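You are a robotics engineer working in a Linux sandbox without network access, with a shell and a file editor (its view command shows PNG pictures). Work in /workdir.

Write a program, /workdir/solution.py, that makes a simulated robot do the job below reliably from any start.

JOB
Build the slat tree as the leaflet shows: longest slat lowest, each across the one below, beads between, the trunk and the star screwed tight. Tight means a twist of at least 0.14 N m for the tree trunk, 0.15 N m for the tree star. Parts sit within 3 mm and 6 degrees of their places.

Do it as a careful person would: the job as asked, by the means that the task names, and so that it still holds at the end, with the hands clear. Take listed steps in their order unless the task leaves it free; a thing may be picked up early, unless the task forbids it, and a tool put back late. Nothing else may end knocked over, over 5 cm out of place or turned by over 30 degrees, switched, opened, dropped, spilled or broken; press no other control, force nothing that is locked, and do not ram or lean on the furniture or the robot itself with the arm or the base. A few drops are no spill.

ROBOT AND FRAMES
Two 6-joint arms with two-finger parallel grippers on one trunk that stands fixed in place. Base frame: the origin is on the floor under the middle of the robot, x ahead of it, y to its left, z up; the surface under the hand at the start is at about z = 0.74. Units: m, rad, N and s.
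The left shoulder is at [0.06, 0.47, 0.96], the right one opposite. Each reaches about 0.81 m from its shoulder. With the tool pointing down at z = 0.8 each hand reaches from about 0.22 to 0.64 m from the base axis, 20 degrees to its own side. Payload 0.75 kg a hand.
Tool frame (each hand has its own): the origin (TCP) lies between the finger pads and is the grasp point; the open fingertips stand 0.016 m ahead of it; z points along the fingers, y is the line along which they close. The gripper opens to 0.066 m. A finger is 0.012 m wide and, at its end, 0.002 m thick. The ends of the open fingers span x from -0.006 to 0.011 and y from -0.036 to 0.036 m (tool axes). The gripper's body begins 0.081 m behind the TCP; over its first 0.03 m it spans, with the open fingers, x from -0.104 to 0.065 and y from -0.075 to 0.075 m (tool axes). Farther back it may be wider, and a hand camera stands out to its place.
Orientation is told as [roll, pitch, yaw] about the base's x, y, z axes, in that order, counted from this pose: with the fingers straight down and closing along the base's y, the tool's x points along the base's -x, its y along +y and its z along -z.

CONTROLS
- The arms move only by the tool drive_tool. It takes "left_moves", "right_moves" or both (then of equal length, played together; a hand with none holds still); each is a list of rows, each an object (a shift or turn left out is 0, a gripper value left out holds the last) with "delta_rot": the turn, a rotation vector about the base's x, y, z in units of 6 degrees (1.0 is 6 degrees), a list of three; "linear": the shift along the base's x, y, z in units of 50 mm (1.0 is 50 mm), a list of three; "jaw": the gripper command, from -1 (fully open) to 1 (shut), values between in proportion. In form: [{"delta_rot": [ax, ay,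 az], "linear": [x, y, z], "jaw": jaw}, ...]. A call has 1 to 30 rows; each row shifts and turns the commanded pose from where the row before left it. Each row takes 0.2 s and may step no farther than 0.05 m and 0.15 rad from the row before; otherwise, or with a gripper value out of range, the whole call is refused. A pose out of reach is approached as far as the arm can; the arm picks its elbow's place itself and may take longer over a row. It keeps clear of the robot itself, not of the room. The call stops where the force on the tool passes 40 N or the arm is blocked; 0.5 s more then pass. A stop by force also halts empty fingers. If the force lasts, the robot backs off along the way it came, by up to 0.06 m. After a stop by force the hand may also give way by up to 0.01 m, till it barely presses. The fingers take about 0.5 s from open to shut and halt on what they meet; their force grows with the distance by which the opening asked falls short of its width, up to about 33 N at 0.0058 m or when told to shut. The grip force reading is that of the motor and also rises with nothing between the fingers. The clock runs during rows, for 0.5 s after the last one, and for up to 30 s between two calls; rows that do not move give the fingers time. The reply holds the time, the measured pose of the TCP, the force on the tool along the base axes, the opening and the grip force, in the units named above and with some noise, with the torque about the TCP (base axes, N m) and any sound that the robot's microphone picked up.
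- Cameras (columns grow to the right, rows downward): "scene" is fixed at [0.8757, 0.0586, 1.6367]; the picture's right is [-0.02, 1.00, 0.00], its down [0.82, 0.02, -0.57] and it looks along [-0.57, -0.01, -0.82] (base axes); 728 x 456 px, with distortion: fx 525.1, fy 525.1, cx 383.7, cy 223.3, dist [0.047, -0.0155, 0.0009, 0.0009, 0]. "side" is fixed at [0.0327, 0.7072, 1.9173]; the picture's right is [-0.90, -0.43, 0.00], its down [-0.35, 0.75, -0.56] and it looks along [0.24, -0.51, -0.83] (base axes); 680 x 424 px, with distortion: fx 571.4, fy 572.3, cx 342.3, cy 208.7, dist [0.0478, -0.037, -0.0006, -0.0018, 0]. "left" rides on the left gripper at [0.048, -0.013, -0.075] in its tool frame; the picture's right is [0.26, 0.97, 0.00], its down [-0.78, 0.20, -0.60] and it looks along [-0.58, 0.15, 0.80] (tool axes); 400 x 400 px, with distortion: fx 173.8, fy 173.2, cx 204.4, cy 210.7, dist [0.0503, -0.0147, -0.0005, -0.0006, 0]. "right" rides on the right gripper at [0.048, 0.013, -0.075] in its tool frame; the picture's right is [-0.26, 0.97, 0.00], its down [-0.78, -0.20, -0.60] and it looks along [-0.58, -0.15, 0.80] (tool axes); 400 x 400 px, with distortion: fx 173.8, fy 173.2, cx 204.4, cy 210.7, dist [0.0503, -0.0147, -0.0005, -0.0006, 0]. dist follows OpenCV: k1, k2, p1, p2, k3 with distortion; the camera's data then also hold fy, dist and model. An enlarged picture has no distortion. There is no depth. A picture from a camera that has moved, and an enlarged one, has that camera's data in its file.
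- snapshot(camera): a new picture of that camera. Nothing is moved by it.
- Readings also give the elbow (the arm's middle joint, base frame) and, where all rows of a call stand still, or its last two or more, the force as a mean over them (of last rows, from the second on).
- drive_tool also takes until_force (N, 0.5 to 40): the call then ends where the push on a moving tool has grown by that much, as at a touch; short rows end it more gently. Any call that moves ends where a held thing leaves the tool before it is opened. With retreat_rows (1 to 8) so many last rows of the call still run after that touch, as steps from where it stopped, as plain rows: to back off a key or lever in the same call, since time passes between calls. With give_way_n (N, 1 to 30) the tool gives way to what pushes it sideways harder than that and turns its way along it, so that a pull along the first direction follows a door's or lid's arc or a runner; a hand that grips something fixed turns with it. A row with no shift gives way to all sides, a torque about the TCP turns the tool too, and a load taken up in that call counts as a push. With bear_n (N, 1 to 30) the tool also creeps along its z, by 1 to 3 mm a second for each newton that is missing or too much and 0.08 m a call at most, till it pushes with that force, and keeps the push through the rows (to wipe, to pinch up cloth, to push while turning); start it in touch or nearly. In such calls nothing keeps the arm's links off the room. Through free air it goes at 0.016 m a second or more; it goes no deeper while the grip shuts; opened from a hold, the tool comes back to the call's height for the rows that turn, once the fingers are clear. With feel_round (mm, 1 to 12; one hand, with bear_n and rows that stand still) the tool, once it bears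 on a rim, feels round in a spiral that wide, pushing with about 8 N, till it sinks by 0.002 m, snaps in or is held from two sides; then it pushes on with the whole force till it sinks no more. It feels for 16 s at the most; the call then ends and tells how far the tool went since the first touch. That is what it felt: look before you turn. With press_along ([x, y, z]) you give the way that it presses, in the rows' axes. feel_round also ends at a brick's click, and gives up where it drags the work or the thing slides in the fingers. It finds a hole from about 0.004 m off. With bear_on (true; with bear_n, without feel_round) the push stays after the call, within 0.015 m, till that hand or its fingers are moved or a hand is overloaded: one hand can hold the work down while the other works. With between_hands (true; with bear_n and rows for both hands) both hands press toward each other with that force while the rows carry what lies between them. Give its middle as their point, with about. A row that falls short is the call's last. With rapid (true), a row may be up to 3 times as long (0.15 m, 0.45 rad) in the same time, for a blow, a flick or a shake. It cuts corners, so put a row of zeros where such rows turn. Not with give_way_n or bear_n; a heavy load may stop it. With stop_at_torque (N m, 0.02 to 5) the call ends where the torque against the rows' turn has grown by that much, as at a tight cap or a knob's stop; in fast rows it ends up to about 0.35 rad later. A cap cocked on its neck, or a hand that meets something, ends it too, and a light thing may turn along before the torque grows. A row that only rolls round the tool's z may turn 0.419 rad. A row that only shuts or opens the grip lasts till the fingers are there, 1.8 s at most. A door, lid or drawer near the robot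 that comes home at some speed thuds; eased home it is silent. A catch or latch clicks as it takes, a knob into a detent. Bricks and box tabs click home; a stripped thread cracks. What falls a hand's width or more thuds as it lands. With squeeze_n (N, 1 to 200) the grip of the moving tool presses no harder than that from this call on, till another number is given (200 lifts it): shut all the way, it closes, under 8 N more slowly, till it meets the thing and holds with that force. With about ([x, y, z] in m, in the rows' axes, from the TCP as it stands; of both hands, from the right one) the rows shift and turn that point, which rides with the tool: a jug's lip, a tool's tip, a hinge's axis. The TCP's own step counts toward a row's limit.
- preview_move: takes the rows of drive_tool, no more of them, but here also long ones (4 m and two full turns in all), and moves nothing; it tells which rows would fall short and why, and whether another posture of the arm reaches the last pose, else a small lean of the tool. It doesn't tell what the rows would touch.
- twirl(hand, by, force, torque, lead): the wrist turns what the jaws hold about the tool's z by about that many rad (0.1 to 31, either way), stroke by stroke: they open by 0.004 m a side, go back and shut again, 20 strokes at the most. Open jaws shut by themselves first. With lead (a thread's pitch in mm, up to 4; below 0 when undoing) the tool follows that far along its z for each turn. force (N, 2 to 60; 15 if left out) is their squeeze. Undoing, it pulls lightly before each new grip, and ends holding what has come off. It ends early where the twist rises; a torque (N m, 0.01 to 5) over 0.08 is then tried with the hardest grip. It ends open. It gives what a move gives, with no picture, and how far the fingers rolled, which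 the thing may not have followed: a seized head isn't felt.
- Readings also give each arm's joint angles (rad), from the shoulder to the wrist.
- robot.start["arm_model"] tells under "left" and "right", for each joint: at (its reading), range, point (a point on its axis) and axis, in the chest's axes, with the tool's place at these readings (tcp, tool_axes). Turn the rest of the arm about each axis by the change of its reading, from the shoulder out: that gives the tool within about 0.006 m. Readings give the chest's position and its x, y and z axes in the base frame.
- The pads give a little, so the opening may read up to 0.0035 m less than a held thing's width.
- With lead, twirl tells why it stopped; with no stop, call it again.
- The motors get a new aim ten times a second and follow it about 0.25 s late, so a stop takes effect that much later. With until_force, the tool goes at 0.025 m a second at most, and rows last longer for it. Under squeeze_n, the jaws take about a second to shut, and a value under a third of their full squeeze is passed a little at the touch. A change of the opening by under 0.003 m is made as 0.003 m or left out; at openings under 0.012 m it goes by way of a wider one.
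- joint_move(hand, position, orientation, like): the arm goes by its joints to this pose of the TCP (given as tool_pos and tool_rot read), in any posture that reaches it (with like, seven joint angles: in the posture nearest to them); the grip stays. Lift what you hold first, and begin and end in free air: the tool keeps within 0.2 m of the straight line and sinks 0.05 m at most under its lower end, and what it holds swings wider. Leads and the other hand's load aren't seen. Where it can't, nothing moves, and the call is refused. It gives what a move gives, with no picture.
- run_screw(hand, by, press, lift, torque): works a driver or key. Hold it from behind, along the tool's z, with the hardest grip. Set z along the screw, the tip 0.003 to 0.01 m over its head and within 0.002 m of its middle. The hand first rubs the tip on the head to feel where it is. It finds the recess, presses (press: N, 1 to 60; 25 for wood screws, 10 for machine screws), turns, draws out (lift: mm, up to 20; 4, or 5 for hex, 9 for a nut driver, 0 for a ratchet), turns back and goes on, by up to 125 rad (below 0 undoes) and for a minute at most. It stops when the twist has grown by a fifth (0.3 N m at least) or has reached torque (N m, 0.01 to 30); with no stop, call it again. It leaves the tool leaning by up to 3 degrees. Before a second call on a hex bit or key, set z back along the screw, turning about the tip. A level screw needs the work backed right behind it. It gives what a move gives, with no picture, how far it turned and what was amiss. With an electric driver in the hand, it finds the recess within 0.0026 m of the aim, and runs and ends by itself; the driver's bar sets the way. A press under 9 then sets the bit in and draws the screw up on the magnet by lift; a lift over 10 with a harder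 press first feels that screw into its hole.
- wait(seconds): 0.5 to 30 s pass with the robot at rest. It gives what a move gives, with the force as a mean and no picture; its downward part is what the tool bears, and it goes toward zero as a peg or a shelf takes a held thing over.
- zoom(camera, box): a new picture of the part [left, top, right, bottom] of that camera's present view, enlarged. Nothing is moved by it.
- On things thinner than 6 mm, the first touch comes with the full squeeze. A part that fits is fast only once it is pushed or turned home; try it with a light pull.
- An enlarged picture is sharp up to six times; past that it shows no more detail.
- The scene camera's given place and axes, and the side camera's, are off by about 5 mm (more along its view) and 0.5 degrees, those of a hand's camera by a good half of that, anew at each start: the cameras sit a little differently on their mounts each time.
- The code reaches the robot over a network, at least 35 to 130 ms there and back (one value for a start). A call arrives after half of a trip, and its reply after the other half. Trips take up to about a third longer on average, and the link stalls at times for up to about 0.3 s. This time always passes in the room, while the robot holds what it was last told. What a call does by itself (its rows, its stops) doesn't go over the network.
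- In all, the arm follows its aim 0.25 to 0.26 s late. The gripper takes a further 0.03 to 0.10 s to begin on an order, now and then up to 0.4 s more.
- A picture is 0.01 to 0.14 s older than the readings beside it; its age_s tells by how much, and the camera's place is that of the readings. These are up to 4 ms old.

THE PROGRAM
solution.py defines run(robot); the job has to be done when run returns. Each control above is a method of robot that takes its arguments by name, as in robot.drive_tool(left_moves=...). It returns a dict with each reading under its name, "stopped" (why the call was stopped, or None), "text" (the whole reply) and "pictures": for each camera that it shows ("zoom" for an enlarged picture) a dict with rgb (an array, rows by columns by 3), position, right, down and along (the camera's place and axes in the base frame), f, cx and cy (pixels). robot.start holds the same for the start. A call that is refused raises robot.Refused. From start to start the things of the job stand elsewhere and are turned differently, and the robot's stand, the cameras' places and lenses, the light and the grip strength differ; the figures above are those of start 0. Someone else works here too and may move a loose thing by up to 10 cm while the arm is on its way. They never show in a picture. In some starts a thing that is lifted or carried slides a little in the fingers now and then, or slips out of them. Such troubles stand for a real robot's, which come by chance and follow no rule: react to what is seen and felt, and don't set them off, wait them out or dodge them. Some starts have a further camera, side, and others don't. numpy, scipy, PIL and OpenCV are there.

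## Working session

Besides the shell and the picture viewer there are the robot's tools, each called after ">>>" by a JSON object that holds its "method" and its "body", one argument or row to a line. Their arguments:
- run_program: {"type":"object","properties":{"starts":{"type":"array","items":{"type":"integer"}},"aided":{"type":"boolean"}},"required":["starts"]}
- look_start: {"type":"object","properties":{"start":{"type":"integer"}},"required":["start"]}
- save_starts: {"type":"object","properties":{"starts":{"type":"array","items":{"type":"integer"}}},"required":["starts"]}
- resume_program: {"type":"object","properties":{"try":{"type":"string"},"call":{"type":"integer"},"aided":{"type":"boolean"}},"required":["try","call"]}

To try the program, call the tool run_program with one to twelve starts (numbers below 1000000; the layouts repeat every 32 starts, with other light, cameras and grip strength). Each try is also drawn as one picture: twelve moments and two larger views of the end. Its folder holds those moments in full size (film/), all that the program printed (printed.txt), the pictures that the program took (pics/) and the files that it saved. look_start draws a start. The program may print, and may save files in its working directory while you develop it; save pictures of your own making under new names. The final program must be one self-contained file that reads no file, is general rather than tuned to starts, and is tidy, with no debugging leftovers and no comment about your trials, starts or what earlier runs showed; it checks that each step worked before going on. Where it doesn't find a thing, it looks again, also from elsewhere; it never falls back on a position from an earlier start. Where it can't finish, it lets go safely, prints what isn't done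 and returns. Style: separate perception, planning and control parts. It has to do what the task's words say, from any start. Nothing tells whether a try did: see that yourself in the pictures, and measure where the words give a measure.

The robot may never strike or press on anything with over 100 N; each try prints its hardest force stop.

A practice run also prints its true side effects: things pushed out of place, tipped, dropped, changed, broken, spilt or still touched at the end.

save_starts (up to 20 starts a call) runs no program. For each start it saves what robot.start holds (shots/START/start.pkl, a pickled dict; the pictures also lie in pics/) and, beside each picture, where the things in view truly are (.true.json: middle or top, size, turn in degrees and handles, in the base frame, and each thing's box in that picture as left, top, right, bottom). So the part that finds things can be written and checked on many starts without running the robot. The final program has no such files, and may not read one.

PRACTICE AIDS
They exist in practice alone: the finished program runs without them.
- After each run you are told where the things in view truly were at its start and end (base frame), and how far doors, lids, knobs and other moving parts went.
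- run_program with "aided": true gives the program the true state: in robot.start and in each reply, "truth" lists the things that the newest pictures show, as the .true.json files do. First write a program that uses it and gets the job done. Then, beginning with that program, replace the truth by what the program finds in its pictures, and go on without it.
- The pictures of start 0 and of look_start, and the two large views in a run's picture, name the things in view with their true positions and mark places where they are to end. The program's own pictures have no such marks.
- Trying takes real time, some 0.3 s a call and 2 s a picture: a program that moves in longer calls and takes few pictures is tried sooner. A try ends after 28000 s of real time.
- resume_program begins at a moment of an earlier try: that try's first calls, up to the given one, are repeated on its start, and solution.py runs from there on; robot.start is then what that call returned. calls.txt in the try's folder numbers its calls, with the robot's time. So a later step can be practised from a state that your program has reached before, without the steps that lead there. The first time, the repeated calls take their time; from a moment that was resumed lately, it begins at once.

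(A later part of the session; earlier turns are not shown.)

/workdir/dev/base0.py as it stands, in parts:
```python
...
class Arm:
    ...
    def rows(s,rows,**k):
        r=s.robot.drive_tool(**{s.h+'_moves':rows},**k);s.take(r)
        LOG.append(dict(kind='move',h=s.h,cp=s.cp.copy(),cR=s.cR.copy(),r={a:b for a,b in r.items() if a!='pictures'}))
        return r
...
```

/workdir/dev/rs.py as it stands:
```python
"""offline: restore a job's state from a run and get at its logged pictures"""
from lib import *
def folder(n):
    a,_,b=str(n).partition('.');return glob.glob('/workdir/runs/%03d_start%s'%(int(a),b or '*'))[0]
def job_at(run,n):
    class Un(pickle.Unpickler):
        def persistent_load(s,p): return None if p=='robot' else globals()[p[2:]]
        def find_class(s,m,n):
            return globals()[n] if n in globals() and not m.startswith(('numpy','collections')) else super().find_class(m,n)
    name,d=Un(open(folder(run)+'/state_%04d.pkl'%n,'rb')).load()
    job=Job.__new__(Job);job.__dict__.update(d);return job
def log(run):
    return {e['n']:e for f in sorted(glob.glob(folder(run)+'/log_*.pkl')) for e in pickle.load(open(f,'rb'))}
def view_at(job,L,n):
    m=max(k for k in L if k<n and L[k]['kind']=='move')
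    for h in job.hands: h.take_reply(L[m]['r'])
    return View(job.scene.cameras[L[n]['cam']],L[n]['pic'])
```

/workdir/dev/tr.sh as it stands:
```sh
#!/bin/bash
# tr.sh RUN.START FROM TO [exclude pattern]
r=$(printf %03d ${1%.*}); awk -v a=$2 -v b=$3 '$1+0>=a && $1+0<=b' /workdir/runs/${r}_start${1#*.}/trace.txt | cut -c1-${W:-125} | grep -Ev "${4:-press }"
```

```bash
cd /workdir/dev; cat > q.py <<'EOF'
from rs import *
import sys
L=log(sys.argv[1]);h=sys.argv[2]
for n in range(int(sys.argv[3]),int(sys.argv[4])):
    e=L[n]
    if e['kind']=='move':
        r=e['r'];rows=e['args'].get(h+'_moves',[])
        print(n,e['tag'],len(rows),'pos',np.round(r[h+'_tool_pos'],3).tolist(),'F',r[h+'_contact_force'],'q',np.round(r[h+'_joint angles'],2).tolist(),'elbow',np.round(r[h+'_elbow'],2).tolist(),'gap',r[h+'_finger_gap'],'STOP'*bool(r['stopped']))
        if r['stopped']:
            for x in rows[:8]: print('     ',np.round(x.get('linear',0),2).tolist(),np.round(x.get('delta_rot',0),2).tolist())
    elif e.get('truth'):
        print(n,'pic',[(t['centre']) for t in e['truth'] if t['name'].endswith('base')])
EOF
python q.py 43.223 left 36 48; python q.py 43.223 left 104 118; python q.py 43.223 left 140 160;  python q.py 43.226 left 510 522
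```

```text
36 pick 6 pos [0.557, 0.026, 0.787] F [-4.5, 3.8, 3.3] q [0.71, 0.99, 0.0, 1.0, 0.09, 0.58, -0.19] elbow [0.27, 0.28, 1.08] gap 0.03 
37 pick 4 pos [0.559, 0.024, 0.784] F [-10.9, 8.7, 1.8] q [0.71, 1.0, 0.0, 0.98, 0.09, 0.58, -0.19] elbow [0.27, 0.28, 1.07] gap 0.03 
38 pick 4 pos [0.559, 0.024, 0.782] F [-8.1, 7.2, 3.6] q [0.71, 1.01, 0.0, 0.98, 0.09, 0.58, -0.19] elbow [0.28, 0.28, 1.07] gap 0.03 
39 pick 1 pos [0.559, 0.024, 0.782] F [-5.5, 3.3, 3.7] q [0.72, 1.01, 0.0, 0.97, 0.09, 0.58, -0.19] elbow [0.28, 0.28, 1.07] gap 0.0069 
40 pick 7 pos [0.556, 0.029, 0.808] F [3.2, -4.0, -10.4] q [0.71, 0.96, 0.0, 0.97, 0.07, 0.67, -0.17] elbow [0.27, 0.29, 1.08] gap 0.0069 
41 pic [[0.561, 0.031, 0.784]]
42 pic [[0.561, 0.031, 0.784]]
43 pic [[0.561, 0.031, 0.785]]
44 pic [[0.561, 0.031, 0.785]]
45 set_down 15 pos [0.543, 0.03, 0.812] F [-9.9, 8.8, -2.8] q [0.73, 0.95, 0.0, 0.95, 0.06, 0.78, -0.15] elbow [0.27, 0.28, 1.09] gap 0.0069 STOP
      [0.0, 0.0, 0.25] [0.0, -0.0, 0.01]
      [-0.01, 0.02, 0.5] [0.01, -0.0, 0.02]
      [-0.01, 0.02, 0.25] [0.0, -0.0, 0.01]
      [-0.22, -0.15, -0.16] [0.05, 0.05, -0.14]
      [-0.41, -0.39, -0.12] [-0.01, -0.01, -0.3]
      [-0.31, -0.26, -0.08] [-0.01, -0.01, -0.22]
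      [-0.31, -0.26, -0.08] [-0.01, -0.01, -0.22]
      [-0.37, -0.26, -0.09] [-0.01, -0.01, -0.25]
46 put_aside 0 pos [0.548, 0.035, 0.813] F [-8.5, 7.5, -2.1] q [0.72, 0.95, 0.0, 0.94, 0.06, 0.78, -0.15] elbow [0.27, 0.29, 1.09] gap 0.0069 
47 put_aside 9 pos [0.553, 0.036, 0.806] F [7.8, -8.5, -8.2] q [0.77, 0.94, 0.0, 1.01, -0.25, 0.67, 0.39] elbow [0.26, 0.28, 1.09] gap 0.0069 
104 pick 5 pos [0.556, 0.04, 0.785] F [-2.5, 3.9, 2.3] q [0.72, 1.05, 0.0, 0.83, -0.0, 0.84, -0.06] elbow [0.28, 0.28, 1.06] gap 0.03 
105 pick 4 pos [0.556, 0.04, 0.782] F [-10.5, 8.3, 5.8] q [0.72, 1.05, 0.0, 0.83, -0.0, 0.84, -0.06] elbow [0.28, 0.28, 1.06] gap 0.03 
106 pick 1 pos [0.556, 0.039, 0.782] F [-12.4, 10.0, 6.0] q [0.72, 1.05, 0.0, 0.83, -0.0, 0.84, -0.06] elbow [0.28, 0.28, 1.06] gap 0.0069 
107 pick 7 pos [0.551, 0.044, 0.791] F [17.4, -14.2, -16.9] q [0.72, 1.05, 0.0, 0.79, -0.01, 0.94, -0.05] elbow [0.28, 0.28, 1.06] gap 0.0069 
108 pic [[0.555, 0.045, 0.767]]
109 pic [[0.555, 0.045, 0.767]]
110 pic [[0.555, 0.045, 0.767]]
111 pic [[0.555, 0.045, 0.767]]
112 set_down 12 pos [0.544, 0.042, 0.786] F [-10.2, 9.6, -2.9] q [0.73, 1.05, 0.0, 0.81, -0.01, 0.94, -0.05] elbow [0.28, 0.28, 1.06] gap 0.0069 STOP
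      [-0.22, -0.17, -0.08] [0.03, 0.03, -0.18]
      [-0.26, -0.27, 0.05] [-0.03, -0.03, -0.25]
      [-0.26, -0.27, 0.05] [-0.03, -0.03, -0.25]
      [-0.38, -0.34, 0.06] [-0.05, -0.04, -0.34]
      [-0.38, -0.34, 0.06] [-0.05, -0.04, -0.34]
      [-0.41, -0.31, 0.06] [-0.05, -0.04, -0.34]
      [-0.41, -0.31, 0.06] [-0.05, -0.04, -0.34]
      [-0.31, -0.21, 0.05] [-0.04, -0.02, -0.25]
113 pic [[0.552, 0.048, 0.761]]
114 set_down 0 pos [0.549, 0.046, 0.786] F [-10.7, 9.4, -2.8] q [0.72, 1.05, 0.0, 0.8, -0.01, 0.94, -0.05] elbow [0.28, 0.28, 1.06] gap 0.0069 
115 set_down 7 pos [0.535, 0.058, 0.806] F [13.3, -11.8, -8.3] q [0.76, 0.91, 0.0, 1.03, -0.18, 0.82, 0.31] elbow [0.26, 0.28, 1.1] gap 0.0069 
116 pic [[0.54, 0.059, 0.781]]
117 set_down 4 pos [0.539, 0.056, 0.811] F [-9.8, 9.5, -0.8] q [0.74, 0.93, 0.0, 0.96, -0.14, 0.88, 0.28] elbow [0.26, 0.28, 1.09] gap 0.0069 
140 pick 6 pos [0.537, 0.06, 0.799] F [-2.0, 1.0, 1.9] q [0.7, 0.9, 0.0, 1.06, 0.03, 0.76, -0.12] elbow [0.27, 0.29, 1.1] gap 0.03 
141 pic [[0.542, 0.059, 0.758]]
142 pick 5 pos [0.535, 0.06, 0.788] F [-8.8, 8.3, 3.0] q [0.71, 0.92, 0.0, 1.06, 0.03, 0.76, -0.11] elbow [0.27, 0.29, 1.09] gap 0.03 
143 pick 4 pos [0.538, 0.058, 0.786] F [-10.2, 7.8, 1.9] q [0.71, 0.94, 0.0, 1.04, 0.03, 0.76, -0.11] elbow [0.27, 0.29, 1.09] gap 0.03 
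144 pick 4 pos [0.538, 0.058, 0.782] F [-9.6, 7.2, 3.1] q [0.7, 0.95, 0.0, 1.04, 0.03, 0.76, -0.12] elbow [0.27, 0.29, 1.09] gap 0.03 
145 pick 1 pos [0.539, 0.058, 0.782] F [-9.4, 7.7, 4.0] q [0.7, 0.95, 0.0, 1.04, 0.03, 0.75, -0.11] elbow [0.27, 0.29, 1.09] gap 0.0069 
146 pick 7 pos [0.535, 0.064, 0.811] F [3.1, -2.1, -9.5] q [0.7, 0.89, 0.0, 1.03, 0.01, 0.84, -0.1] elbow [0.27, 0.3, 1.1] gap 0.0069 
147 pic [[0.539, 0.065, 0.787]]
148 pic [[0.539, 0.065, 0.787]]
149 pic [[0.539, 0.065, 0.787]]
150 pic [[0.539, 0.065, 0.787]]
151 set_down 12 pos [0.396, -0.091, 0.825] F [0.5, -1.4, -1.7] q [1.03, 0.98, 0.0, 0.81, -0.01, 0.94, -0.03] elbow [0.2, 0.23, 1.08] gap 0.0069 
152 pic [[0.4, -0.092, 0.8]]
153 set_down 7 pos [0.399, -0.083, 0.8] F [0.3, -1.0, 0.7] q [1.03, 1.0, 0.0, 0.86, -0.02, 0.89, -0.02] elbow [0.21, 0.23, 1.07] gap 0.0069 
154 set_down 7 pos [0.395, -0.084, 0.786] F [-2.7, 6.4, -0.7] q [1.03, 1.03, 0.0, 0.86, -0.03, 0.88, -0.0] elbow [0.21, 0.22, 1.06] gap 0.0069 
155 set_down 4 pos [0.397, -0.087, 0.785] F [-8.4, 15.4, -0.6] q [1.03, 1.05, 0.0, 0.82, -0.03, 0.89, -0.0] elbow [0.21, 0.22, 1.06] gap 0.0069 
156 set_down 5 pos [0.398, -0.088, 0.785] F [-7.1, 11.2, 3.6] q [1.03, 1.05, 0.0, 0.82, -0.03, 0.88, -0.0] elbow [0.21, 0.22, 1.06] gap 0.0069 
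157 set_down 1 pos [0.398, -0.087, 0.784] F [-1.6, 4.8, 0.7] q [1.03, 1.05, 0.0, 0.82, -0.03, 0.89, -0.0] elbow [0.21, 0.22, 1.06] gap 0.03 
158 set_down 4 pos [0.399, -0.09, 0.789] F [-8.8, 13.9, 1.6] q [1.03, 1.05, 0.0, 0.8, -0.03, 0.9, -0.0] elbow [0.21, 0.22, 1.06] gap 0.03 
159 set_down 7 pos [0.397, -0.087, 0.824] F [1.6, -2.3, -4.6] q [1.03, 0.99, 0.0, 0.8, -0.02, 0.97, -0.0] elbow [0.21, 0.23, 1.07] gap 0.03 
510 draw 7 pos [0.205, 0.151, 0.777] F [0.5, -0.8, 2.5] q [0.83, 0.66, 0.0, 1.81, 0.6, 1.25, 0.52] elbow [0.22, 0.3, 1.16] gap 0.0 
511 draw 6 pos [0.2, 0.153, 0.771] F [0.7, -1.0, 2.9] q [0.84, 0.67, 0.0, 1.83, 0.61, 1.22, 0.51] elbow [0.22, 0.3, 1.16] gap 0.0 
512 draw 4 pos [0.197, 0.152, 0.767] F [1.0, 0.6, 2.1] q [0.85, 0.68, 0.0, 1.83, 0.61, 1.21, 0.51] elbow [0.22, 0.29, 1.16] gap 0.0 
513 draw 5 pos [0.196, 0.152, 0.763] F [1.2, 0.8, 4.5] q [0.85, 0.69, 0.0, 1.83, 0.62, 1.2, 0.5] elbow [0.22, 0.29, 1.15] gap 0.0 
514 draw 4 pos [0.197, 0.152, 0.762] F [-1.7, 4.5, 15.7] q [0.84, 0.69, 0.0, 1.83, 0.62, 1.2, 0.5] elbow [0.22, 0.29, 1.15] gap 0.0 
515 draw 9 pos [0.199, 0.151, 0.761] F [-10.0, 6.0, 16.2] q [0.84, 0.72, 0.0, 1.8, 0.61, 1.24, 0.5] elbow [0.22, 0.29, 1.15] gap 0.0 
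516 draw 9 pos [0.214, 0.149, 0.761] F [-8.5, 3.5, 13.3] q [0.82, 0.74, 0.0, 1.74, 0.59, 1.27, 0.5] elbow [0.23, 0.29, 1.14] gap 0.0 
517 draw 9 pos [0.232, 0.149, 0.762] F [-7.3, 3.8, 15.5] q [0.79, 0.76, 0.0, 1.69, 0.57, 1.31, 0.51] elbow [0.24, 0.29, 1.14] gap 0.0 
518 draw 9 pos [0.246, 0.148, 0.762] F [-8.4, 4.3, 13.0] q [0.77, 0.78, 0.0, 1.64, 0.56, 1.34, 0.51] elbow [0.24, 0.29, 1.13] gap 0.0 
519 draw 9 pos [0.254, 0.147, 0.763] F [2.1, -1.2, 1.5] q [0.76, 0.8, 0.0, 1.6, 0.55, 1.37, 0.51] elbow [0.25, 0.29, 1.13] gap 0.0033 STOP
      [0.04, 0.0, 0.0] [0.0, 0.0, 0.0]
      [0.04, 0.0, 0.0] [0.0, 0.0, 0.0]
      [0.04, 0.0, 0.0] [0.0, 0.0, 0.0]
      [0.04, 0.0, 0.0] [0.0, 0.0, 0.0]
      [0.04, 0.0, 0.0] [0.0, 0.0, 0.0]
      [0.04, 0.0, 0.0] [0.0, 0.0, 0.0]
      [0.04, 0.0, 0.0] [0.0, 0.0, 0.0]
      [0.0, 0.0, 0.0] 0
520 recover 8 pos [0.231, 0.154, 0.811] F [6.2, -5.8, -6.7] q [0.79, 0.62, 0.0, 1.74, 0.55, 1.37, 0.56] elbow [0.22, 0.31, 1.17] gap 0.0 
521 look_again 21 pos [0.361, 0.445, 1.023] F [5.4, -1.0, 0.3] q [0.06, -0.2, 0.0, 1.91, 0.04, 1.4, 0.01] elbow [0.06, 0.47, 1.27] gap 0.0 
```

```bash
cd /workdir/runs; for f in 03[5-9]_*/trace.txt 04*/trace.txt; do grep -H "SETBACK" $f; done | sed 's/\/trace.txt:/ /; s/stopped in row [0-9]* //' | awk '{s=""; for(i=5;i<=NF&&i<18;i++) s=s" "$i; print s}' | sort | uniq -c | sort -rn; grep -H "passed its limit" 03[5-9]_*/trace.txt 04*/trace.txt | grep '!!' | cut -c1-80; ls -d 03[5-9]_*/trace.txt 04*/trace.txt | wc -l
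```

```text
     16  the bead is not where it was
      7  a slat is not square to the others
      5  the bead was out of reach
      5  the base is not where it was
      4  the star slipped out of the right hand
      4  the slat is not where it was
      4  laid on its side
      3  the left hand was stopped: (left hand): the force on the tool passed
      3  the fingertips are not on the base
      2  the slat was out of reach
      2  the slat slipped out of the left hand
      2  the right hand has no free way
      2  the base slipped out of the left hand
      1  the trunk is not where it was
      1  the trunk does not go over its pin
      1  the trunk cannot be brought down as it is held
      1  the star is not where it was
      1  the right hand was stopped: (right hand): the held thing left the tool;
      1  the base was out of reach
      1  the base slipped out of the right hand
      1  something lies under the trunk
043_start223/trace.txt:  45    82    !! stopped in row 6 (left hand): the force 
043_start223/trace.txt: 112   183    !! stopped in row 2 (left hand): the force 
043_start226/trace.txt: 519   825    !! stopped in row 7 (left hand): the force 
72
```

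```bash
cd /workdir; W=150 bash dev/tr.sh 43.227 185 250 "\. s[ci]z? "; echo; W=150 bash dev/tr.sh 43.227 955 985 "\. s[ci]z? "; echo; W=150 bash dev/tr.sh 43.223 245 262 "\. s[ci]z? "
```

```text
 185   268    press right [-0. -0. -3.] lag [ 0.2  0.1 -2.2] z 770.0
 186   269    press right [-0. -0. -3.] lag [-0.2 -0.8 -5.4] z 770.2
 187   270    press right [-0. -0. -3.] lag [-0.7 -1.8 -8.7] z 770.6
 190   275  screw_trunk
 191   275   . lez 0.1mm 0.0deg BE3 tr7 BA4 0.3s
 191   275     again le BA2(-27) tr9(11)
 195   285   . ri 0.9mm 0.0deg be9 be9 be9 be9 be9 tr8 sl9 SL3 ba9 0.4s
 196   285   . riz 0.2mm 0.0deg tr7 ba6 0.1s
 198   289   . ri 0.6mm 0.1deg be9 be7 tr9 ba9 0.2s
 202   295   holds (True, 0.0047)
 203   298   roll 1.25 False 0.04 q6 -1.20
 204   301   roll 1.24 False 0.06 q6 0.05
 205   304   roll 1.25 False 0.03 q6 1.31
 206   308   roll 1.24 False 0.04 q6 2.54
 206   308   spin (False, 0.04, 'gap 4.7', 'z 29.9')
 207   308   . lez 0.0mm 0.0deg BE0 tr9 BA3 0.2s
 207   308     again le ba8(38) tr7(7)
 207   308     REFIT base 2.7mm 0.0deg
 207   308   regrip G(right trunk lean0 off0 c0.00) base 5.1
 209   309    . ri 0.6mm 0.1deg ho8 be9 be9 be9 tr9 ba9 0.2s
 210   313    roll -5.10 False 0.02 q6 -2.55
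 211   313    . ri 0.3mm 0.1deg be9 BE5 tr9 ba9 0.3s
 213   316    holds (True, 0.0047)
 214   319   roll 1.28 False 0.1 q6 -1.30
 215   322   roll 1.29 False 0.04 q6 0.01
 216   325   roll 1.26 False 0.03 q6 1.27
 217   329   roll 1.28 False 0.02 q6 2.55
 217   329   spin (False, 0.02, 'gap 4.7', 'z 29.0')
 218   329   . lez 0.0mm 0.0deg BE0 tr2? ba8 0.2s
 218   329   regrip G(right trunk lean0 off0 c0.00) base 5.1
 220   330    . ri 0.4mm 0.1deg ho8 be9 be9 be9 tr9 ba9 0.2s
 221   334    roll -5.10 False -0.01 q6 -2.55
 222   334    . ri 0.3mm 0.1deg be9 BE5 tr9 ba8 0.3s
 223   335    holds (True, 0.0047)
 224   338   roll 1.27 False 0.06 q6 -1.29
 225   341   roll 1.29 False 0.07 q6 0.01
 226   344   roll 1.26 False 0.05 q6 1.28
 227   348   roll 1.27 False 0.03 q6 2.55
 227   348   spin (False, 0.03, 'gap 3.1', 'z 28.3')
 228   348   . lez 0.0mm 0.0deg tr0? ba6 0.2s
 228   348   SETBACK the fingertips are not on the base
 228   348  recover 1
 232   356   look_again
 235   370    locate_tree
 237   370    inspect_top
 241   370     . lez 0.3mm 0.2deg ho9 0.2s
 241   370     . riz 0.3mm 0.2deg sl9 sl9 sl8 ba9 0.2s
 247   370    = holder(3,4) slat140(3,3) slat165(3,4) slat115(3,3) bead(3,3) bead(3,4) bead(3,4) bead(3,4) bead(3,4) star(3,4) trunk(3,4) slat65(3,4) 
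 247   370  screw_trunk
 248   370   . lez 0.0mm 0.0deg  0.1s
 248   370   hold_down left base -1.57 0.977

 955  1456   press right [ -0.  -0. -10.] lag [-0.1  0.5 -9.8] z 985.5
 956  1462   roll 3.14 False 0.04 q6 2.40
 957  1464   stroke (False, 0.03, 'q6 2.40', 'z 176.4')
 957  1464   regrip G(right star lean0 off0 c0.00) base 3.14
 959  1465    . ri 0.4mm 0.1deg ho9 sl9 sl9 sl9 st6 sl4? sl9 sl9 ba8 0.9s
 960  1468    roll -3.14 False 0.0 q6 -0.74
 961  1468    . ri 0.8mm 0.1deg ho9 sl9 sl9 sl9 st8 sl9 sl9 sl9 ba9 0.4s
 962  1470    holds (True, 0.0112)
 966  1470   . lez 0.0mm 0.0deg ho9 sl9 sl9 sl9 be9 be9 be9 tr9 sl8 sl9 ba8 0.3s
 966  1470   . riz 0.5mm 0.1deg sl9 sl9 sl9 st8 sl7 sl9 sl9 ba9 0.4s
 966  1470   measure_slats 0.1/0.1 0.6/0.5 0.8/0.2 -0.1/-0.9 -0.6/-0.5
 967  1475   press right [ -0.  -0. -10.] lag [-0.1  0.4 -9.8] z 985.6
 968  1481   roll 3.15 False 0.06 q6 2.40
 969  1483   stroke (False, -0.04, 'q6 2.41', 'z 175.9')
 969  1483   TEST mis-set 7 -1
 969  1483   regrip G(right star lean0 off0 c0.00) base 3.14
 971  1484    . ri 0.5mm 0.1deg ho9 sl9 sl9 sl9 st6 sl6 sl9 sl9 ba8 0.4s
 972  1487    roll -3.14 False 0.0 q6 -0.74
 973  1487    . ri 0.8mm 0.2deg ho9 sl9 sl9 sl9 st8 sl9 sl9 sl9 ba9 0.3s
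 975  1489    holds (True, 0.0112)
 975  1489   SETBACK the fingertips are not on the base
 975  1489  recover 1
 979  1498   look_again
 981  1508    locate_tree
 983  1508    inspect_top

 245   392    roll -5.10 False -0.01 q6 -2.56
 246   392    . ri 0.2mm 0.1deg ba9 be9 tr9 0.2s
 247   394    holds (True, 0.0042)
 248   397   roll 1.28 False 0.01 q6 -1.28
 249   400   roll 1.28 False 0.07 q6 0.01
 250   404   roll 1.26 False 0.07 q6 1.27
 251   407   roll 1.28 False 0.06 q6 2.54
 251   407   spin (False, 0.06, 'gap 3.0', 'z 29.9')
 252   407   . lez 0.0mm 0.0deg BA5 0.3s
 252   407     again le ba6(25)
 252   407   regrip G(right trunk lean0 off0 c0.00) base 5.1
 254   408    . ri 0.3mm 0.1deg ho9 ba9 be9 be9 be6 tr9 be9 0.2s
 255   412    roll -5.10 False -0.02 q6 -2.55
 256   412    . ri 0.4mm 0.1deg ba8 be9 tr9 0.2s
 258   415    holds (True, 0.0042)
 258   415   SETBACK the fingertips are not on the base
 258   415  recover 1
 262   424   look_again
```

>>> {"method": "run_program", "body": {
  "starts": [230,231,232,233,234,235,236,237,238,239,240,241]
}}

```text
start 230: the program ran to its end; ended at 1493 s after 957 calls; force stops 0; side effects: none; picture: runs/044_start230/film.png
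truly, at the start (base frame, m): cast stone base middle [0.409, 0.044, 0.758], turned -100.0 degrees; tree slat middle [0.369, 0.256, 0.745], turned -94.0 degrees; barrel bead middle [0.28, 0.02, 0.747], turned 147.0 degrees; tree slat middle [0.526, 0.269, 0.745], turned -92.0 degrees; barrel bead middle [0.384, -0.11, 0.747], turned 178.0 degrees; tree slat middle [0.228, 0.24, 0.745], turned -92.0 degrees; barrel bead middle [0.281, -0.128, 0.747], turned -151.0 degrees; tree slat middle [0.475, 0.239, 0.745], turned -90.0 degrees; barrel bead middle [0.365, -0.223, 0.747], turned 150.0 degrees; tree slat middle [0.294, 0.149, 0.745], turned -103.0 degrees; barrel bead middle [0.354, -0.267, 0.747], turned 144.0 degrees; tree slat middle [0.424, 0.257, 0.745], turned -81.0 degrees; tree trunk middle [0.442, -0.125, 0.838], turned -177.0 degrees; tree star middle [0.446, -0.205, 0.781], turned -87.0 degrees; trunk holder middle [0.444, -0.165, 0.748], turned -87.0 degrees; ring quarter middle [0.381, -0.385, 0.749], turned -88.0 degrees
truly, at the end (base frame, m): cast stone base middle [0.333, -0.048, 0.758], turned -129.0 degrees; tree slat middle [0.333, -0.048, 0.805], turned 150.0 degrees; barrel bead middle [0.333, -0.048, 0.921], turned -85.0 degrees; tree slat middle [0.333, -0.048, 0.831], turned 61.0 degrees; barrel bead middle [0.333, -0.048, 0.895], turned 81.0 degrees; tree slat middle [0.333, -0.048, 0.857], turned -29.0 degrees; barrel bead middle [0.332, -0.048, 0.818], turned -15.0 degrees; tree slat middle [0.332, -0.048, 0.882], turned 60.0 degrees; barrel bead middle [0.333, -0.048, 0.844], turned -170.0 degrees; tree slat middle [0.333, -0.048, 0.908], turned 148.0 degrees; barrel bead middle [0.332, -0.048, 0.869], turned -174.0 degrees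; tree slat middle [0.333, -0.048, 0.934], turned 59.0 degrees; tree trunk middle [0.333, -0.048, 0.858], turned -31.0 degrees; tree star middle [0.333, -0.048, 0.973], turned -24.0 degrees; ring quarter middle [0.276, -0.385, 0.749], turned -92.0 degrees; ring quarter middle [0.381, -0.385, 0.749], turned -88.0 degrees
The tree is built.

start 231: the program ran to its end; ended at 1404 s after 908 calls; force stops 0; side effects: none; picture: runs/044_start231/film.png
truly, at the start (base frame, m): cast stone base middle [0.439, 0.083, 0.758], turned -100.0 degrees; tree slat middle [0.466, 0.25, 0.745], turned -89.0 degrees; barrel bead middle [0.477, -0.071, 0.747], turned -161.0 degrees; tree slat middle [0.652, 0.226, 0.745], turned -92.0 degrees; barrel bead middle [0.613, -0.008, 0.747], turned -44.0 degrees; tree slat middle [0.34, 0.239, 0.745], turned -87.0 degrees; barrel bead middle [0.456, -0.148, 0.747], turned -42.0 degrees; tree slat middle [0.575, 0.128, 0.745], turned -113.0 degrees; barrel bead middle [0.47, -0.217, 0.747], turned 165.0 degrees; tree slat middle [0.395, 0.236, 0.745], turned 75.0 degrees; barrel bead middle [0.33, -0.204, 0.747], turned 92.0 degrees; tree slat middle [0.549, 0.238, 0.745], turned -84.0 degrees; tree trunk middle [0.61, -0.128, 0.838], turned 158.0 degrees; tree star middle [0.58, -0.202, 0.781], turned -112.0 degrees; ring quarter middle [0.376, -0.385, 0.749], turned -92.0 degrees; trunk holder middle [0.595, -0.165, 0.748], turned -112.0 degrees
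truly, at the end (base frame, m): cast stone base middle [0.349, -0.056, 0.758], turned -131.0 degrees; tree slat middle [0.348, -0.056, 0.805], turned 142.0 degrees; barrel bead middle [0.348, -0.056, 0.818], turned -176.0 degrees; tree slat middle [0.348, -0.056, 0.831], turned -126.0 degrees; barrel bead middle [0.348, -0.056, 0.921], turned -45.0 degrees; tree slat middle [0.348, -0.056, 0.856], turned 144.0 degrees; barrel bead middle [0.349, -0.056, 0.844], turned -37.0 degrees; tree slat middle [0.348, -0.056, 0.882], turned -126.0 degrees; barrel bead middle [0.348, -0.056, 0.895], turned 156.0 degrees; tree slat middle [0.348, -0.056, 0.908], turned -38.0 degrees; barrel bead middle [0.348, -0.056, 0.869], turned 95.0 degrees; tree slat middle [0.349, -0.056, 0.934], turned -129.0 degrees; tree trunk middle [0.349, -0.056, 0.858], turned 163.0 degrees; tree star middle [0.349, -0.056, 0.973], turned -39.0 degrees; ring quarter middle [0.376, -0.385, 0.749], turned -92.0 degrees; ring quarter middle [0.481, -0.386, 0.749], turned -88.0 degrees
The tree is built.

start 232: the program ran to its end; ended at 1413 s after 897 calls; force stops 0; side effects: none; picture: runs/044_start232/film.png
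truly, at the start (base frame, m): cast stone base middle [0.399, -0.002, 0.758], turned -12.0 degrees; tree slat middle [0.357, 0.207, 0.745], turned -86.0 degrees; barrel bead middle [0.298, -0.037, 0.747], turned -57.0 degrees; tree slat middle [0.554, 0.145, 0.745], turned -88.0 degrees; barrel bead middle [0.438, -0.162, 0.747], turned -169.0 degrees; tree slat middle [0.258, 0.109, 0.745], turned 89.0 degrees; barrel bead middle [0.41, -0.261, 0.747], turned 173.0 degrees; tree slat middle [0.487, 0.132, 0.745], turned -93.0 degrees; barrel bead middle [0.249, -0.199, 0.747], turned 159.0 degrees; tree slat middle [0.309, 0.2, 0.745], turned -87.0 degrees; barrel bead middle [0.397, -0.316, 0.747], turned -170.0 degrees; tree slat middle [0.427, 0.187, 0.745], turned -85.0 degrees; tree trunk middle [0.52, -0.07, 0.838], turned -175.0 degrees; tree star middle [0.527, -0.149, 0.781], turned -85.0 degrees; trunk holder middle [0.523, -0.11, 0.748], turned -85.0 degrees; ring quarter middle [0.381, -0.435, 0.749], turned -88.0 degrees
truly, at the end (base frame, m): cast stone base middle [0.367, -0.063, 0.758], turned -18.0 degrees; tree slat middle [0.367, -0.062, 0.805], turned 156.0 degrees; barrel bead middle [0.367, -0.062, 0.921], turned -61.0 degrees; tree slat middle [0.367, -0.062, 0.831], turned -113.0 degrees; barrel bead middle [0.367, -0.062, 0.818], turned -161.0 degrees; tree slat middle [0.367, -0.062, 0.857], turned -23.0 degrees; barrel bead middle [0.367, -0.062, 0.869], turned -145.0 degrees; tree slat middle [0.367, -0.062, 0.882], turned -113.0 degrees; barrel bead middle [0.367, -0.062, 0.844], turned 48.0 degrees; tree slat middle [0.367, -0.062, 0.908], turned 154.0 degrees; barrel bead middle [0.367, -0.062, 0.895], turned -145.0 degrees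; tree slat middle [0.367, -0.062, 0.934], turned 66.0 degrees; tree trunk middle [0.367, -0.063, 0.858], turned -169.0 degrees; tree star middle [0.367, -0.063, 0.973], turned -16.0 degrees; ring quarter middle [0.276, -0.435, 0.749], turned -92.0 degrees; ring quarter middle [0.381, -0.435, 0.749], turned -88.0 degrees
The tree is built.

start 233: the program ran to its end; ended at 1598 s after 1019 calls; force stops 0; side effects: none; picture: runs/044_start233/film.png
truly, at the start (base frame, m): cast stone base middle [0.493, 0.083, 0.758], turned -164.0 degrees; tree slat middle [0.429, 0.276, 0.745], turned -89.0 degrees; barrel bead middle [0.347, -0.023, 0.747], turned -178.0 degrees; tree slat middle [0.593, 0.312, 0.745], turned -84.0 degrees; barrel bead middle [0.429, -0.039, 0.747], turned 167.0 degrees; tree slat middle [0.304, 0.296, 0.745], turned -83.0 degrees; barrel bead middle [0.286, -0.07, 0.747], turned -167.0 degrees; tree slat middle [0.529, 0.343, 0.745], turned -84.0 degrees; barrel bead middle [0.422, -0.179, 0.747], turned 160.0 degrees; tree slat middle [0.366, 0.268, 0.745], turned -79.0 degrees; barrel bead middle [0.329, -0.162, 0.747], turned 178.0 degrees; tree slat middle [0.472, 0.279, 0.745], turned -92.0 degrees; tree trunk middle [0.549, -0.064, 0.838], turned -178.0 degrees; tree star middle [0.552, -0.144, 0.781], turned -88.0 degrees; leaflet middle [0.753, 0.181, 0.873], turned -94.0 degrees; ring quarter middle [0.326, -0.335, 0.749], turned -92.0 degrees
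truly, at the end (base frame, m): cast stone base middle [0.381, -0.092, 0.758], turned 162.0 degrees; tree slat middle [0.381, -0.092, 0.805], turned 76.0 degrees; barrel bead middle [0.381, -0.092, 0.844], turned -176.0 degrees; tree slat middle [0.38, -0.092, 0.831], turned -16.0 degrees; barrel bead middle [0.381, -0.092, 0.895], turned -175.0 degrees; tree slat middle [0.381, -0.092, 0.857], turned 75.0 degrees; barrel bead middle [0.381, -0.092, 0.921], turned -178.0 degrees; tree slat middle [0.381, -0.092, 0.882], turned -16.0 degrees; barrel bead middle [0.381, -0.092, 0.818], turned -106.0 degrees; tree slat middle [0.381, -0.091, 0.908], turned 75.0 degrees; barrel bead middle [0.381, -0.092, 0.869], turned -160.0 degrees; tree slat middle [0.381, -0.092, 0.934], turned 167.0 degrees; tree trunk middle [0.381, -0.092, 0.858], turned -177.0 degrees; tree star middle [0.381, -0.092, 0.973], turned 146.0 degrees; ring quarter middle [0.326, -0.335, 0.749], turned -92.0 degrees; ring quarter middle [0.431, -0.335, 0.749], turned -88.0 degrees
The tree is built.

start 234: the program ran to its end; ended at 1525 s after 978 calls; force stops 0; side effects: none; picture: runs/044_start234/film.png
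truly, at the start (base frame, m): cast stone base middle [0.563, 0.094, 0.758], turned 129.0 degrees; tree slat middle [0.476, 0.279, 0.745], turned -92.0 degrees; barrel bead middle [0.349, 0.026, 0.747], turned -180.0 degrees; tree slat middle [0.637, 0.3, 0.745], turned -92.0 degrees; barrel bead middle [0.471, -0.051, 0.747], turned -38.0 degrees; tree slat middle [0.351, 0.227, 0.745], turned -89.0 degrees; barrel bead middle [0.466, -0.097, 0.747], turned -165.0 degrees; tree slat middle [0.594, 0.247, 0.745], turned -91.0 degrees; barrel bead middle [0.386, -0.084, 0.747], turned -169.0 degrees; tree slat middle [0.418, 0.227, 0.745], turned -98.0 degrees; barrel bead middle [0.356, -0.224, 0.747], turned 35.0 degrees; tree slat middle [0.539, 0.26, 0.745], turned -74.0 degrees; tree trunk middle [0.545, -0.048, 0.838], turned -168.0 degrees; tree star middle [0.562, -0.127, 0.781], turned -78.0 degrees; trunk holder middle [0.554, -0.088, 0.748], turned -78.0 degrees; ring quarter middle [0.376, -0.335, 0.749], turned -92.0 degrees
truly, at the end (base frame, m): cast stone base middle [0.369, -0.066, 0.758], turned 91.0 degrees; tree slat middle [0.37, -0.067, 0.805], turned 151.0 degrees; barrel bead middle [0.369, -0.066, 0.921], turned -180.0 degrees; tree slat middle [0.37, -0.067, 0.831], turned -118.0 degrees; barrel bead middle [0.369, -0.066, 0.895], turned -8.0 degrees; tree slat middle [0.369, -0.066, 0.856], turned 151.0 degrees; barrel bead middle [0.37, -0.066, 0.818], turned -114.0 degrees; tree slat middle [0.369, -0.066, 0.882], turned -119.0 degrees; barrel bead middle [0.369, -0.066, 0.869], turned -145.0 degrees; tree slat middle [0.369, -0.066, 0.908], turned 150.0 degrees; barrel bead middle [0.37, -0.066, 0.844], turned 21.0 degrees;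 tree slat middle [0.369, -0.066, 0.934], turned -120.0 degrees; tree trunk middle [0.369, -0.066, 0.858], turned -163.0 degrees; tree star middle [0.369, -0.066, 0.973], turned 132.0 degrees; ring quarter middle [0.376, -0.335, 0.749], turned -92.0 degrees; ring quarter middle [0.481, -0.335, 0.749], turned -88.0 degrees
To thread bead 2: the bead slipped out of the right hand
The tree is built.

start 235: the program ran to its end; ended at 1430 s after 919 calls; force stops 0; side effects: none; picture: runs/044_start235/film.png
truly, at the start (base frame, m): cast stone base middle [0.392, -0.035, 0.758], turned -121.0 degrees; tree slat middle [0.416, 0.15, 0.745], turned -89.0 degrees; barrel bead middle [0.393, -0.131, 0.747], turned 177.0 degrees; tree slat middle [0.588, 0.188, 0.745], turned -100.0 degrees; barrel bead middle [0.393, -0.183, 0.747], turned -165.0 degrees; tree slat middle [0.268, 0.096, 0.745], turned -89.0 degrees; barrel bead middle [0.297, -0.268, 0.747], turned -176.0 degrees; tree slat middle [0.522, 0.104, 0.745], turned -88.0 degrees; barrel bead middle [0.344, -0.2, 0.747], turned -3.0 degrees; tree slat middle [0.355, 0.096, 0.745], turned -80.0 degrees; barrel bead middle [0.36, -0.32, 0.747], turned 41.0 degrees; tree slat middle [0.47, 0.12, 0.745], turned -75.0 degrees; tree trunk middle [0.514, -0.197, 0.838], turned 170.0 degrees; tree star middle [0.5, -0.276, 0.781], turned -100.0 degrees; trunk holder middle [0.507, -0.236, 0.748], turned -100.0 degrees; ring quarter middle [0.326, -0.485, 0.749], turned -92.0 degrees
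truly, at the end (base frame, m): cast stone base middle [0.329, -0.051, 0.758], turned -135.0 degrees; tree slat middle [0.329, -0.052, 0.805], turned 133.0 degrees; barrel bead middle [0.33, -0.051, 0.818], turned 120.0 degrees; tree slat middle [0.329, -0.051, 0.831], turned -136.0 degrees; barrel bead middle [0.329, -0.052, 0.844], turned 166.0 degrees; tree slat middle [0.329, -0.052, 0.856], turned -49.0 degrees; barrel bead middle [0.329, -0.051, 0.895], turned -174.0 degrees; tree slat middle [0.329, -0.051, 0.882], turned -138.0 degrees; barrel bead middle [0.329, -0.052, 0.869], turned 8.0 degrees; tree slat middle [0.329, -0.051, 0.908], turned -50.0 degrees; barrel bead middle [0.329, -0.051, 0.921], turned 59.0 degrees; tree slat middle [0.329, -0.051, 0.934], turned -139.0 degrees; tree trunk middle [0.329, -0.051, 0.858], turned -172.0 degrees; tree star middle [0.329, -0.051, 0.973], turned -25.0 degrees; ring quarter middle [0.326, -0.485, 0.749], turned -92.0 degrees; trunk holder middle [0.506, -0.237, 0.748], turned -100.0 degrees
To thread slat 1: the slat slipped out of the left hand
To thread bead 3: the bead is not where it was
The tree is built.

start 236: the program ran to its end; ended at 1491 s after 964 calls; force stops 0; side effects: none; picture: runs/044_start236/film.png
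truly, at the start (base frame, m): cast stone base middle [0.401, 0.001, 0.758], turned 18.0 degrees; tree slat middle [0.469, 0.202, 0.745], turned -86.0 degrees; barrel bead middle [0.401, -0.154, 0.747], turned -156.0 degrees; tree slat middle [0.636, 0.201, 0.745], turned -86.0 degrees; barrel bead middle [0.442, -0.113, 0.747], turned -179.0 degrees; tree slat middle [0.316, 0.177, 0.745], turned -86.0 degrees; barrel bead middle [0.515, -0.087, 0.747], turned 180.0 degrees; tree slat middle [0.572, 0.206, 0.745], turned -87.0 degrees; barrel bead middle [0.48, -0.165, 0.747], turned 169.0 degrees; tree slat middle [0.367, 0.141, 0.745], turned -95.0 degrees; barrel bead middle [0.351, -0.16, 0.747], turned -52.0 degrees; tree slat middle [0.522, 0.216, 0.745], turned -88.0 degrees; tree trunk middle [0.555, -0.165, 0.838], turned -146.0 degrees; tree star middle [0.599, -0.231, 0.781], turned -56.0 degrees
truly, at the end (base frame, m): cast stone base middle [0.327, -0.047, 0.758], turned 2.0 degrees; tree slat middle [0.326, -0.047, 0.805], turned 143.0 degrees; barrel bead middle [0.327, -0.047, 0.869], turned -154.0 degrees; tree slat middle [0.326, -0.047, 0.831], turned -126.0 degrees; barrel bead middle [0.327, -0.047, 0.844], turned -163.0 degrees; tree slat middle [0.327, -0.047, 0.857], turned 143.0 degrees; barrel bead middle [0.327, -0.047, 0.895], turned -172.0 degrees; tree slat middle [0.327, -0.047, 0.882], turned -126.0 degrees; barrel bead middle [0.327, -0.047, 0.921], turned -148.0 degrees; tree slat middle [0.327, -0.047, 0.908], turned -37.0 degrees; barrel bead middle [0.327, -0.047, 0.818], turned -51.0 degrees; tree slat middle [0.327, -0.047, 0.934], turned -127.0 degrees; tree trunk middle [0.327, -0.047, 0.858], turned -117.0 degrees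; tree star middle [0.327, -0.047, 0.973], turned -12.0 degrees; ring quarter middle [0.376, -0.435, 0.749], turned -92.0 degrees
The tree is built.

start 237: the program ran to its end; ended at 1785 s after 1177 calls; force stops 0; side effects: none; picture: runs/044_start237/film.png
truly, at the start (base frame, m): cast stone base middle [0.474, 0.051, 0.758], turned -71.0 degrees; tree slat middle [0.42, 0.272, 0.745], turned -83.0 degrees; barrel bead middle [0.283, -0.042, 0.747], turned -137.0 degrees; tree slat middle [0.603, 0.198, 0.745], turned -92.0 degrees; barrel bead middle [0.484, -0.083, 0.747], turned -163.0 degrees; tree slat middle [0.288, 0.151, 0.745], turned -76.0 degrees; barrel bead middle [0.432, -0.078, 0.747], turned -142.0 degrees; tree slat middle [0.536, 0.266, 0.745], turned -71.0 degrees; barrel bead middle [0.395, -0.168, 0.747], turned -150.0 degrees; tree slat middle [0.356, 0.204, 0.745], turned -99.0 degrees; barrel bead middle [0.324, -0.27, 0.747], turned 170.0 degrees; tree slat middle [0.473, 0.25, 0.745], turned -94.0 degrees; tree trunk middle [0.553, -0.073, 0.838], turned 177.0 degrees; tree star middle [0.549, -0.153, 0.781], turned -93.0 degrees; trunk holder middle [0.551, -0.113, 0.748], turned -93.0 degrees; ring quarter middle [0.326, -0.385, 0.749], turned -92.0 degrees
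truly, at the end (base frame, m): cast stone base middle [0.359, -0.059, 0.758], turned -87.0 degrees; tree slat middle [0.359, -0.058, 0.805], turned 160.0 degrees; barrel bead middle [0.359, -0.058, 0.869], turned -109.0 degrees; tree slat middle [0.358, -0.058, 0.831], turned -105.0 degrees; barrel bead middle [0.359, -0.058, 0.921], turned -153.0 degrees; tree slat middle [0.359, -0.058, 0.856], turned 161.0 degrees; barrel bead middle [0.359, -0.058, 0.895], turned -161.0 degrees; tree slat middle [0.359, -0.058, 0.882], turned -110.0 degrees; barrel bead middle [0.359, -0.059, 0.818], turned -148.0 degrees; tree slat middle [0.359, -0.058, 0.908], turned 159.0 degrees; barrel bead middle [0.359, -0.059, 0.844], turned -161.0 degrees; tree slat middle [0.359, -0.058, 0.934], turned 70.0 degrees; tree trunk middle [0.359, -0.059, 0.858], turned -164.0 degrees; tree star middle [0.359, -0.059, 0.973], turned -17.0 degrees; ring quarter middle [0.326, -0.385, 0.749], turned -92.0 degrees; ring quarter middle [0.431, -0.385, 0.749], turned -88.0 degrees
The tree is built.

start 238: the program ran to its end; ended at 1484 s after 930 calls; force stops 0; side effects: none; picture: runs/044_start238/film.png
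truly, at the start (base frame, m): cast stone base middle [0.429, -0.038, 0.758], turned 9.0 degrees; tree slat middle [0.373, 0.153, 0.745], turned -89.0 degrees; barrel bead middle [0.277, -0.132, 0.747], turned 165.0 degrees; tree slat middle [0.537, 0.184, 0.745], turned -97.0 degrees; barrel bead middle [0.385, -0.242, 0.747], turned -161.0 degrees; tree slat middle [0.237, 0.094, 0.745], turned -99.0 degrees; barrel bead middle [0.318, -0.289, 0.747], turned -178.0 degrees; tree slat middle [0.47, 0.154, 0.745], turned -89.0 degrees; barrel bead middle [0.382, -0.198, 0.747], turned 170.0 degrees; tree slat middle [0.315, 0.093, 0.745], turned -103.0 degrees; barrel bead middle [0.333, -0.377, 0.747], turned -158.0 degrees; tree slat middle [0.424, 0.102, 0.745], turned -92.0 degrees; tree trunk middle [0.455, -0.242, 0.838], turned 176.0 degrees; tree star middle [0.45, -0.322, 0.781], turned -94.0 degrees; trunk holder middle [0.453, -0.282, 0.748], turned -94.0 degrees; leaflet middle [0.693, -0.045, 0.873], turned -90.0 degrees
truly, at the end (base frame, m): cast stone base middle [0.341, -0.044, 0.758], turned 21.0 degrees; tree slat middle [0.341, -0.044, 0.805], turned 133.0 degrees; barrel bead middle [0.341, -0.044, 0.818], turned 111.0 degrees; tree slat middle [0.341, -0.044, 0.831], turned -137.0 degrees; barrel bead middle [0.341, -0.044, 0.869], turned -150.0 degrees; tree slat middle [0.341, -0.044, 0.857], turned -47.0 degrees; barrel bead middle [0.341, -0.044, 0.895], turned -144.0 degrees; tree slat middle [0.341, -0.044, 0.882], turned -137.0 degrees; barrel bead middle [0.341, -0.044, 0.844], turned 158.0 degrees; tree slat middle [0.341, -0.044, 0.908], turned -49.0 degrees; barrel bead middle [0.341, -0.044, 0.921], turned -113.0 degrees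; tree slat middle [0.341, -0.045, 0.934], turned -135.0 degrees; tree trunk middle [0.341, -0.044, 0.858], turned -26.0 degrees; tree star middle [0.341, -0.044, 0.973], turned -7.0 degrees; trunk holder middle [0.452, -0.282, 0.748], turned -95.0 degrees; ring quarter middle [0.276, -0.485, 0.749], turned -92.0 degrees
To put the trunk on the base: the base is not where it was
The tree is built.

start 239: the program ran to its end; ended at 1474 s after 939 calls; force stops 0; side effects: none; picture: runs/044_start239/film.png
truly, at the start (base frame, m): cast stone base middle [0.59, 0.116, 0.758], turned 90.0 degrees; tree slat middle [0.465, 0.294, 0.745], turned -86.0 degrees; barrel bead middle [0.355, -0.02, 0.747], turned 145.0 degrees; tree slat middle [0.651, 0.287, 0.745], turned -104.0 degrees; barrel bead middle [0.602, -0.004, 0.747], turned -173.0 degrees; tree slat middle [0.346, 0.342, 0.745], turned -104.0 degrees; barrel bead middle [0.438, -0.055, 0.747], turned -172.0 degrees; tree slat middle [0.579, 0.316, 0.745], turned -105.0 degrees; barrel bead middle [0.366, -0.141, 0.747], turned 157.0 degrees; tree slat middle [0.408, 0.19, 0.745], turned -100.0 degrees; barrel bead middle [0.449, -0.207, 0.747], turned -137.0 degrees; tree slat middle [0.517, 0.278, 0.745], turned -90.0 degrees; tree trunk middle [0.54, -0.126, 0.838], turned 176.0 degrees; tree star middle [0.535, -0.206, 0.781], turned -94.0 degrees; trunk holder middle [0.537, -0.166, 0.748], turned -94.0 degrees; ring quarter middle [0.376, -0.335, 0.749], turned -92.0 degrees
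truly, at the end (base frame, m): cast stone base middle [0.351, -0.046, 0.758], turned 54.0 degrees; tree slat middle [0.351, -0.045, 0.805], turned 146.0 degrees; barrel bead middle [0.351, -0.046, 0.921], turned 25.0 degrees; tree slat middle [0.352, -0.045, 0.831], turned -125.0 degrees; barrel bead middle [0.352, -0.045, 0.869], turned 167.0 degrees; tree slat middle [0.352, -0.045, 0.857], turned 145.0 degrees; barrel bead middle [0.351, -0.046, 0.895], turned -138.0 degrees; tree slat middle [0.351, -0.045, 0.882], turned -123.0 degrees; barrel bead middle [0.351, -0.045, 0.818], turned 158.0 degrees; tree slat middle [0.352, -0.046, 0.908], turned 145.0 degrees; barrel bead middle [0.351, -0.046, 0.844], turned -100.0 degrees; tree slat middle [0.351, -0.046, 0.934], turned 57.0 degrees; tree trunk middle [0.351, -0.046, 0.858], turned -172.0 degrees; tree star middle [0.351, -0.046, 0.973], turned -21.0 degrees; ring quarter middle [0.376, -0.335, 0.749], turned -92.0 degrees; ring quarter middle [0.481, -0.336, 0.749], turned -88.0 degrees
To set the base within reach: the bead cannot be brought down as it is held
To put the trunk on the base: the trunk was out of reach
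To put the trunk on the base: the trunk was out of reach
The tree is built.

start 240: the program ran to its end; ended at 1485 s after 934 calls; force stops 0; side effects: none; picture: runs/044_start240/film.png
truly, at the start (base frame, m): cast stone base middle [0.477, 0.081, 0.758], turned 84.0 degrees; tree slat middle [0.421, 0.245, 0.745], turned -94.0 degrees; barrel bead middle [0.372, -0.046, 0.747], turned -90.0 degrees; tree slat middle [0.576, 0.252, 0.745], turned -86.0 degrees; barrel bead middle [0.414, -0.048, 0.747], turned -37.0 degrees; tree slat middle [0.303, 0.253, 0.745], turned 91.0 degrees; barrel bead middle [0.321, -0.131, 0.747], turned 171.0 degrees; tree slat middle [0.52, 0.297, 0.745], turned -85.0 degrees; barrel bead middle [0.362, -0.142, 0.747], turned 167.0 degrees; tree slat middle [0.364, 0.262, 0.745], turned -77.0 degrees; barrel bead middle [0.429, -0.28, 0.747], turned 160.0 degrees; tree slat middle [0.495, 0.188, 0.745], turned -79.0 degrees; tree trunk middle [0.528, -0.069, 0.838], turned 157.0 degrees; tree star middle [0.497, -0.143, 0.781], turned -113.0 degrees; trunk holder middle [0.513, -0.106, 0.748], turned -113.0 degrees; ring quarter middle [0.326, -0.385, 0.749], turned -92.0 degrees
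truly, at the end (base frame, m): cast stone base middle [0.325, -0.042, 0.758], turned 69.0 degrees; tree slat middle [0.325, -0.042, 0.805], turned 149.0 degrees; barrel bead middle [0.325, -0.041, 0.895], turned -67.0 degrees; tree slat middle [0.325, -0.042, 0.831], turned -119.0 degrees; barrel bead middle [0.325, -0.042, 0.869], turned 37.0 degrees; tree slat middle [0.325, -0.041, 0.857], turned -31.0 degrees; barrel bead middle [0.326, -0.041, 0.921], turned 168.0 degrees; tree slat middle [0.326, -0.042, 0.882], turned 59.0 degrees; barrel bead middle [0.325, -0.042, 0.818], turned -155.0 degrees; tree slat middle [0.326, -0.041, 0.908], turned 148.0 degrees; barrel bead middle [0.326, -0.041, 0.844], turned 179.0 degrees; tree slat middle [0.325, -0.042, 0.934], turned -121.0 degrees; tree trunk middle [0.325, -0.042, 0.858], turned 171.0 degrees; tree star middle [0.325, -0.042, 0.973], turned -14.0 degrees; ring quarter middle [0.326, -0.385, 0.749], turned -92.0 degrees; ring quarter middle [0.431, -0.385, 0.749], turned -88.0 degrees
The tree is built.

start 241: the program ran to its end; ended at 1540 s after 952 calls; force stops 0; side effects: none; picture: runs/044_start241/film.png
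truly, at the start (base frame, m): cast stone base middle [0.456, -0.017, 0.758], turned 115.0 degrees; tree slat middle [0.364, 0.211, 0.745], turned -87.0 degrees; barrel bead middle [0.249, -0.023, 0.747], turned 170.0 degrees; tree slat middle [0.551, 0.158, 0.745], turned -82.0 degrees; barrel bead middle [0.251, -0.112, 0.747], turned -174.0 degrees; tree slat middle [0.247, 0.162, 0.745], turned -105.0 degrees; barrel bead middle [0.291, -0.164, 0.747], turned 160.0 degrees; tree slat middle [0.471, 0.194, 0.745], turned -87.0 degrees; barrel bead middle [0.29, -0.243, 0.747], turned 162.0 degrees; tree slat middle [0.312, 0.174, 0.745], turned -84.0 degrees; barrel bead middle [0.343, -0.183, 0.747], turned -166.0 degrees; tree slat middle [0.421, 0.206, 0.745], turned -88.0 degrees; tree trunk middle [0.449, -0.193, 0.838], turned -168.0 degrees; tree star middle [0.465, -0.271, 0.781], turned -78.0 degrees; trunk holder middle [0.457, -0.232, 0.748], turned -78.0 degrees; leaflet middle [0.703, -0.015, 0.873], turned -93.0 degrees
truly, at the end (base frame, m): cast stone base middle [0.334, -0.038, 0.758], turned 123.0 degrees; tree slat middle [0.334, -0.038, 0.805], turned 134.0 degrees; barrel bead middle [0.334, -0.038, 0.921], turned 170.0 degrees; tree slat middle [0.334, -0.038, 0.831], turned -138.0 degrees; barrel bead middle [0.334, -0.037, 0.895], turned -152.0 degrees; tree slat middle [0.334, -0.038, 0.856], turned -48.0 degrees; barrel bead middle [0.334, -0.038, 0.818], turned 145.0 degrees; tree slat middle [0.334, -0.037, 0.882], turned -138.0 degrees; barrel bead middle [0.334, -0.037, 0.869], turned -153.0 degrees; tree slat middle [0.335, -0.038, 0.908], turned 130.0 degrees; barrel bead middle [0.334, -0.038, 0.844], turned -168.0 degrees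; tree slat middle [0.334, -0.038, 0.934], turned 42.0 degrees; tree trunk middle [0.334, -0.038, 0.858], turned -4.0 degrees; tree star middle [0.334, -0.038, 0.973], turned -41.0 degrees; ring quarter middle [0.276, -0.435, 0.749], turned -92.0 degrees; ring quarter middle [0.381, -0.435, 0.749], turned -88.0 degrees
To put the trunk on the base: the base is not where it was
The tree is built.
```

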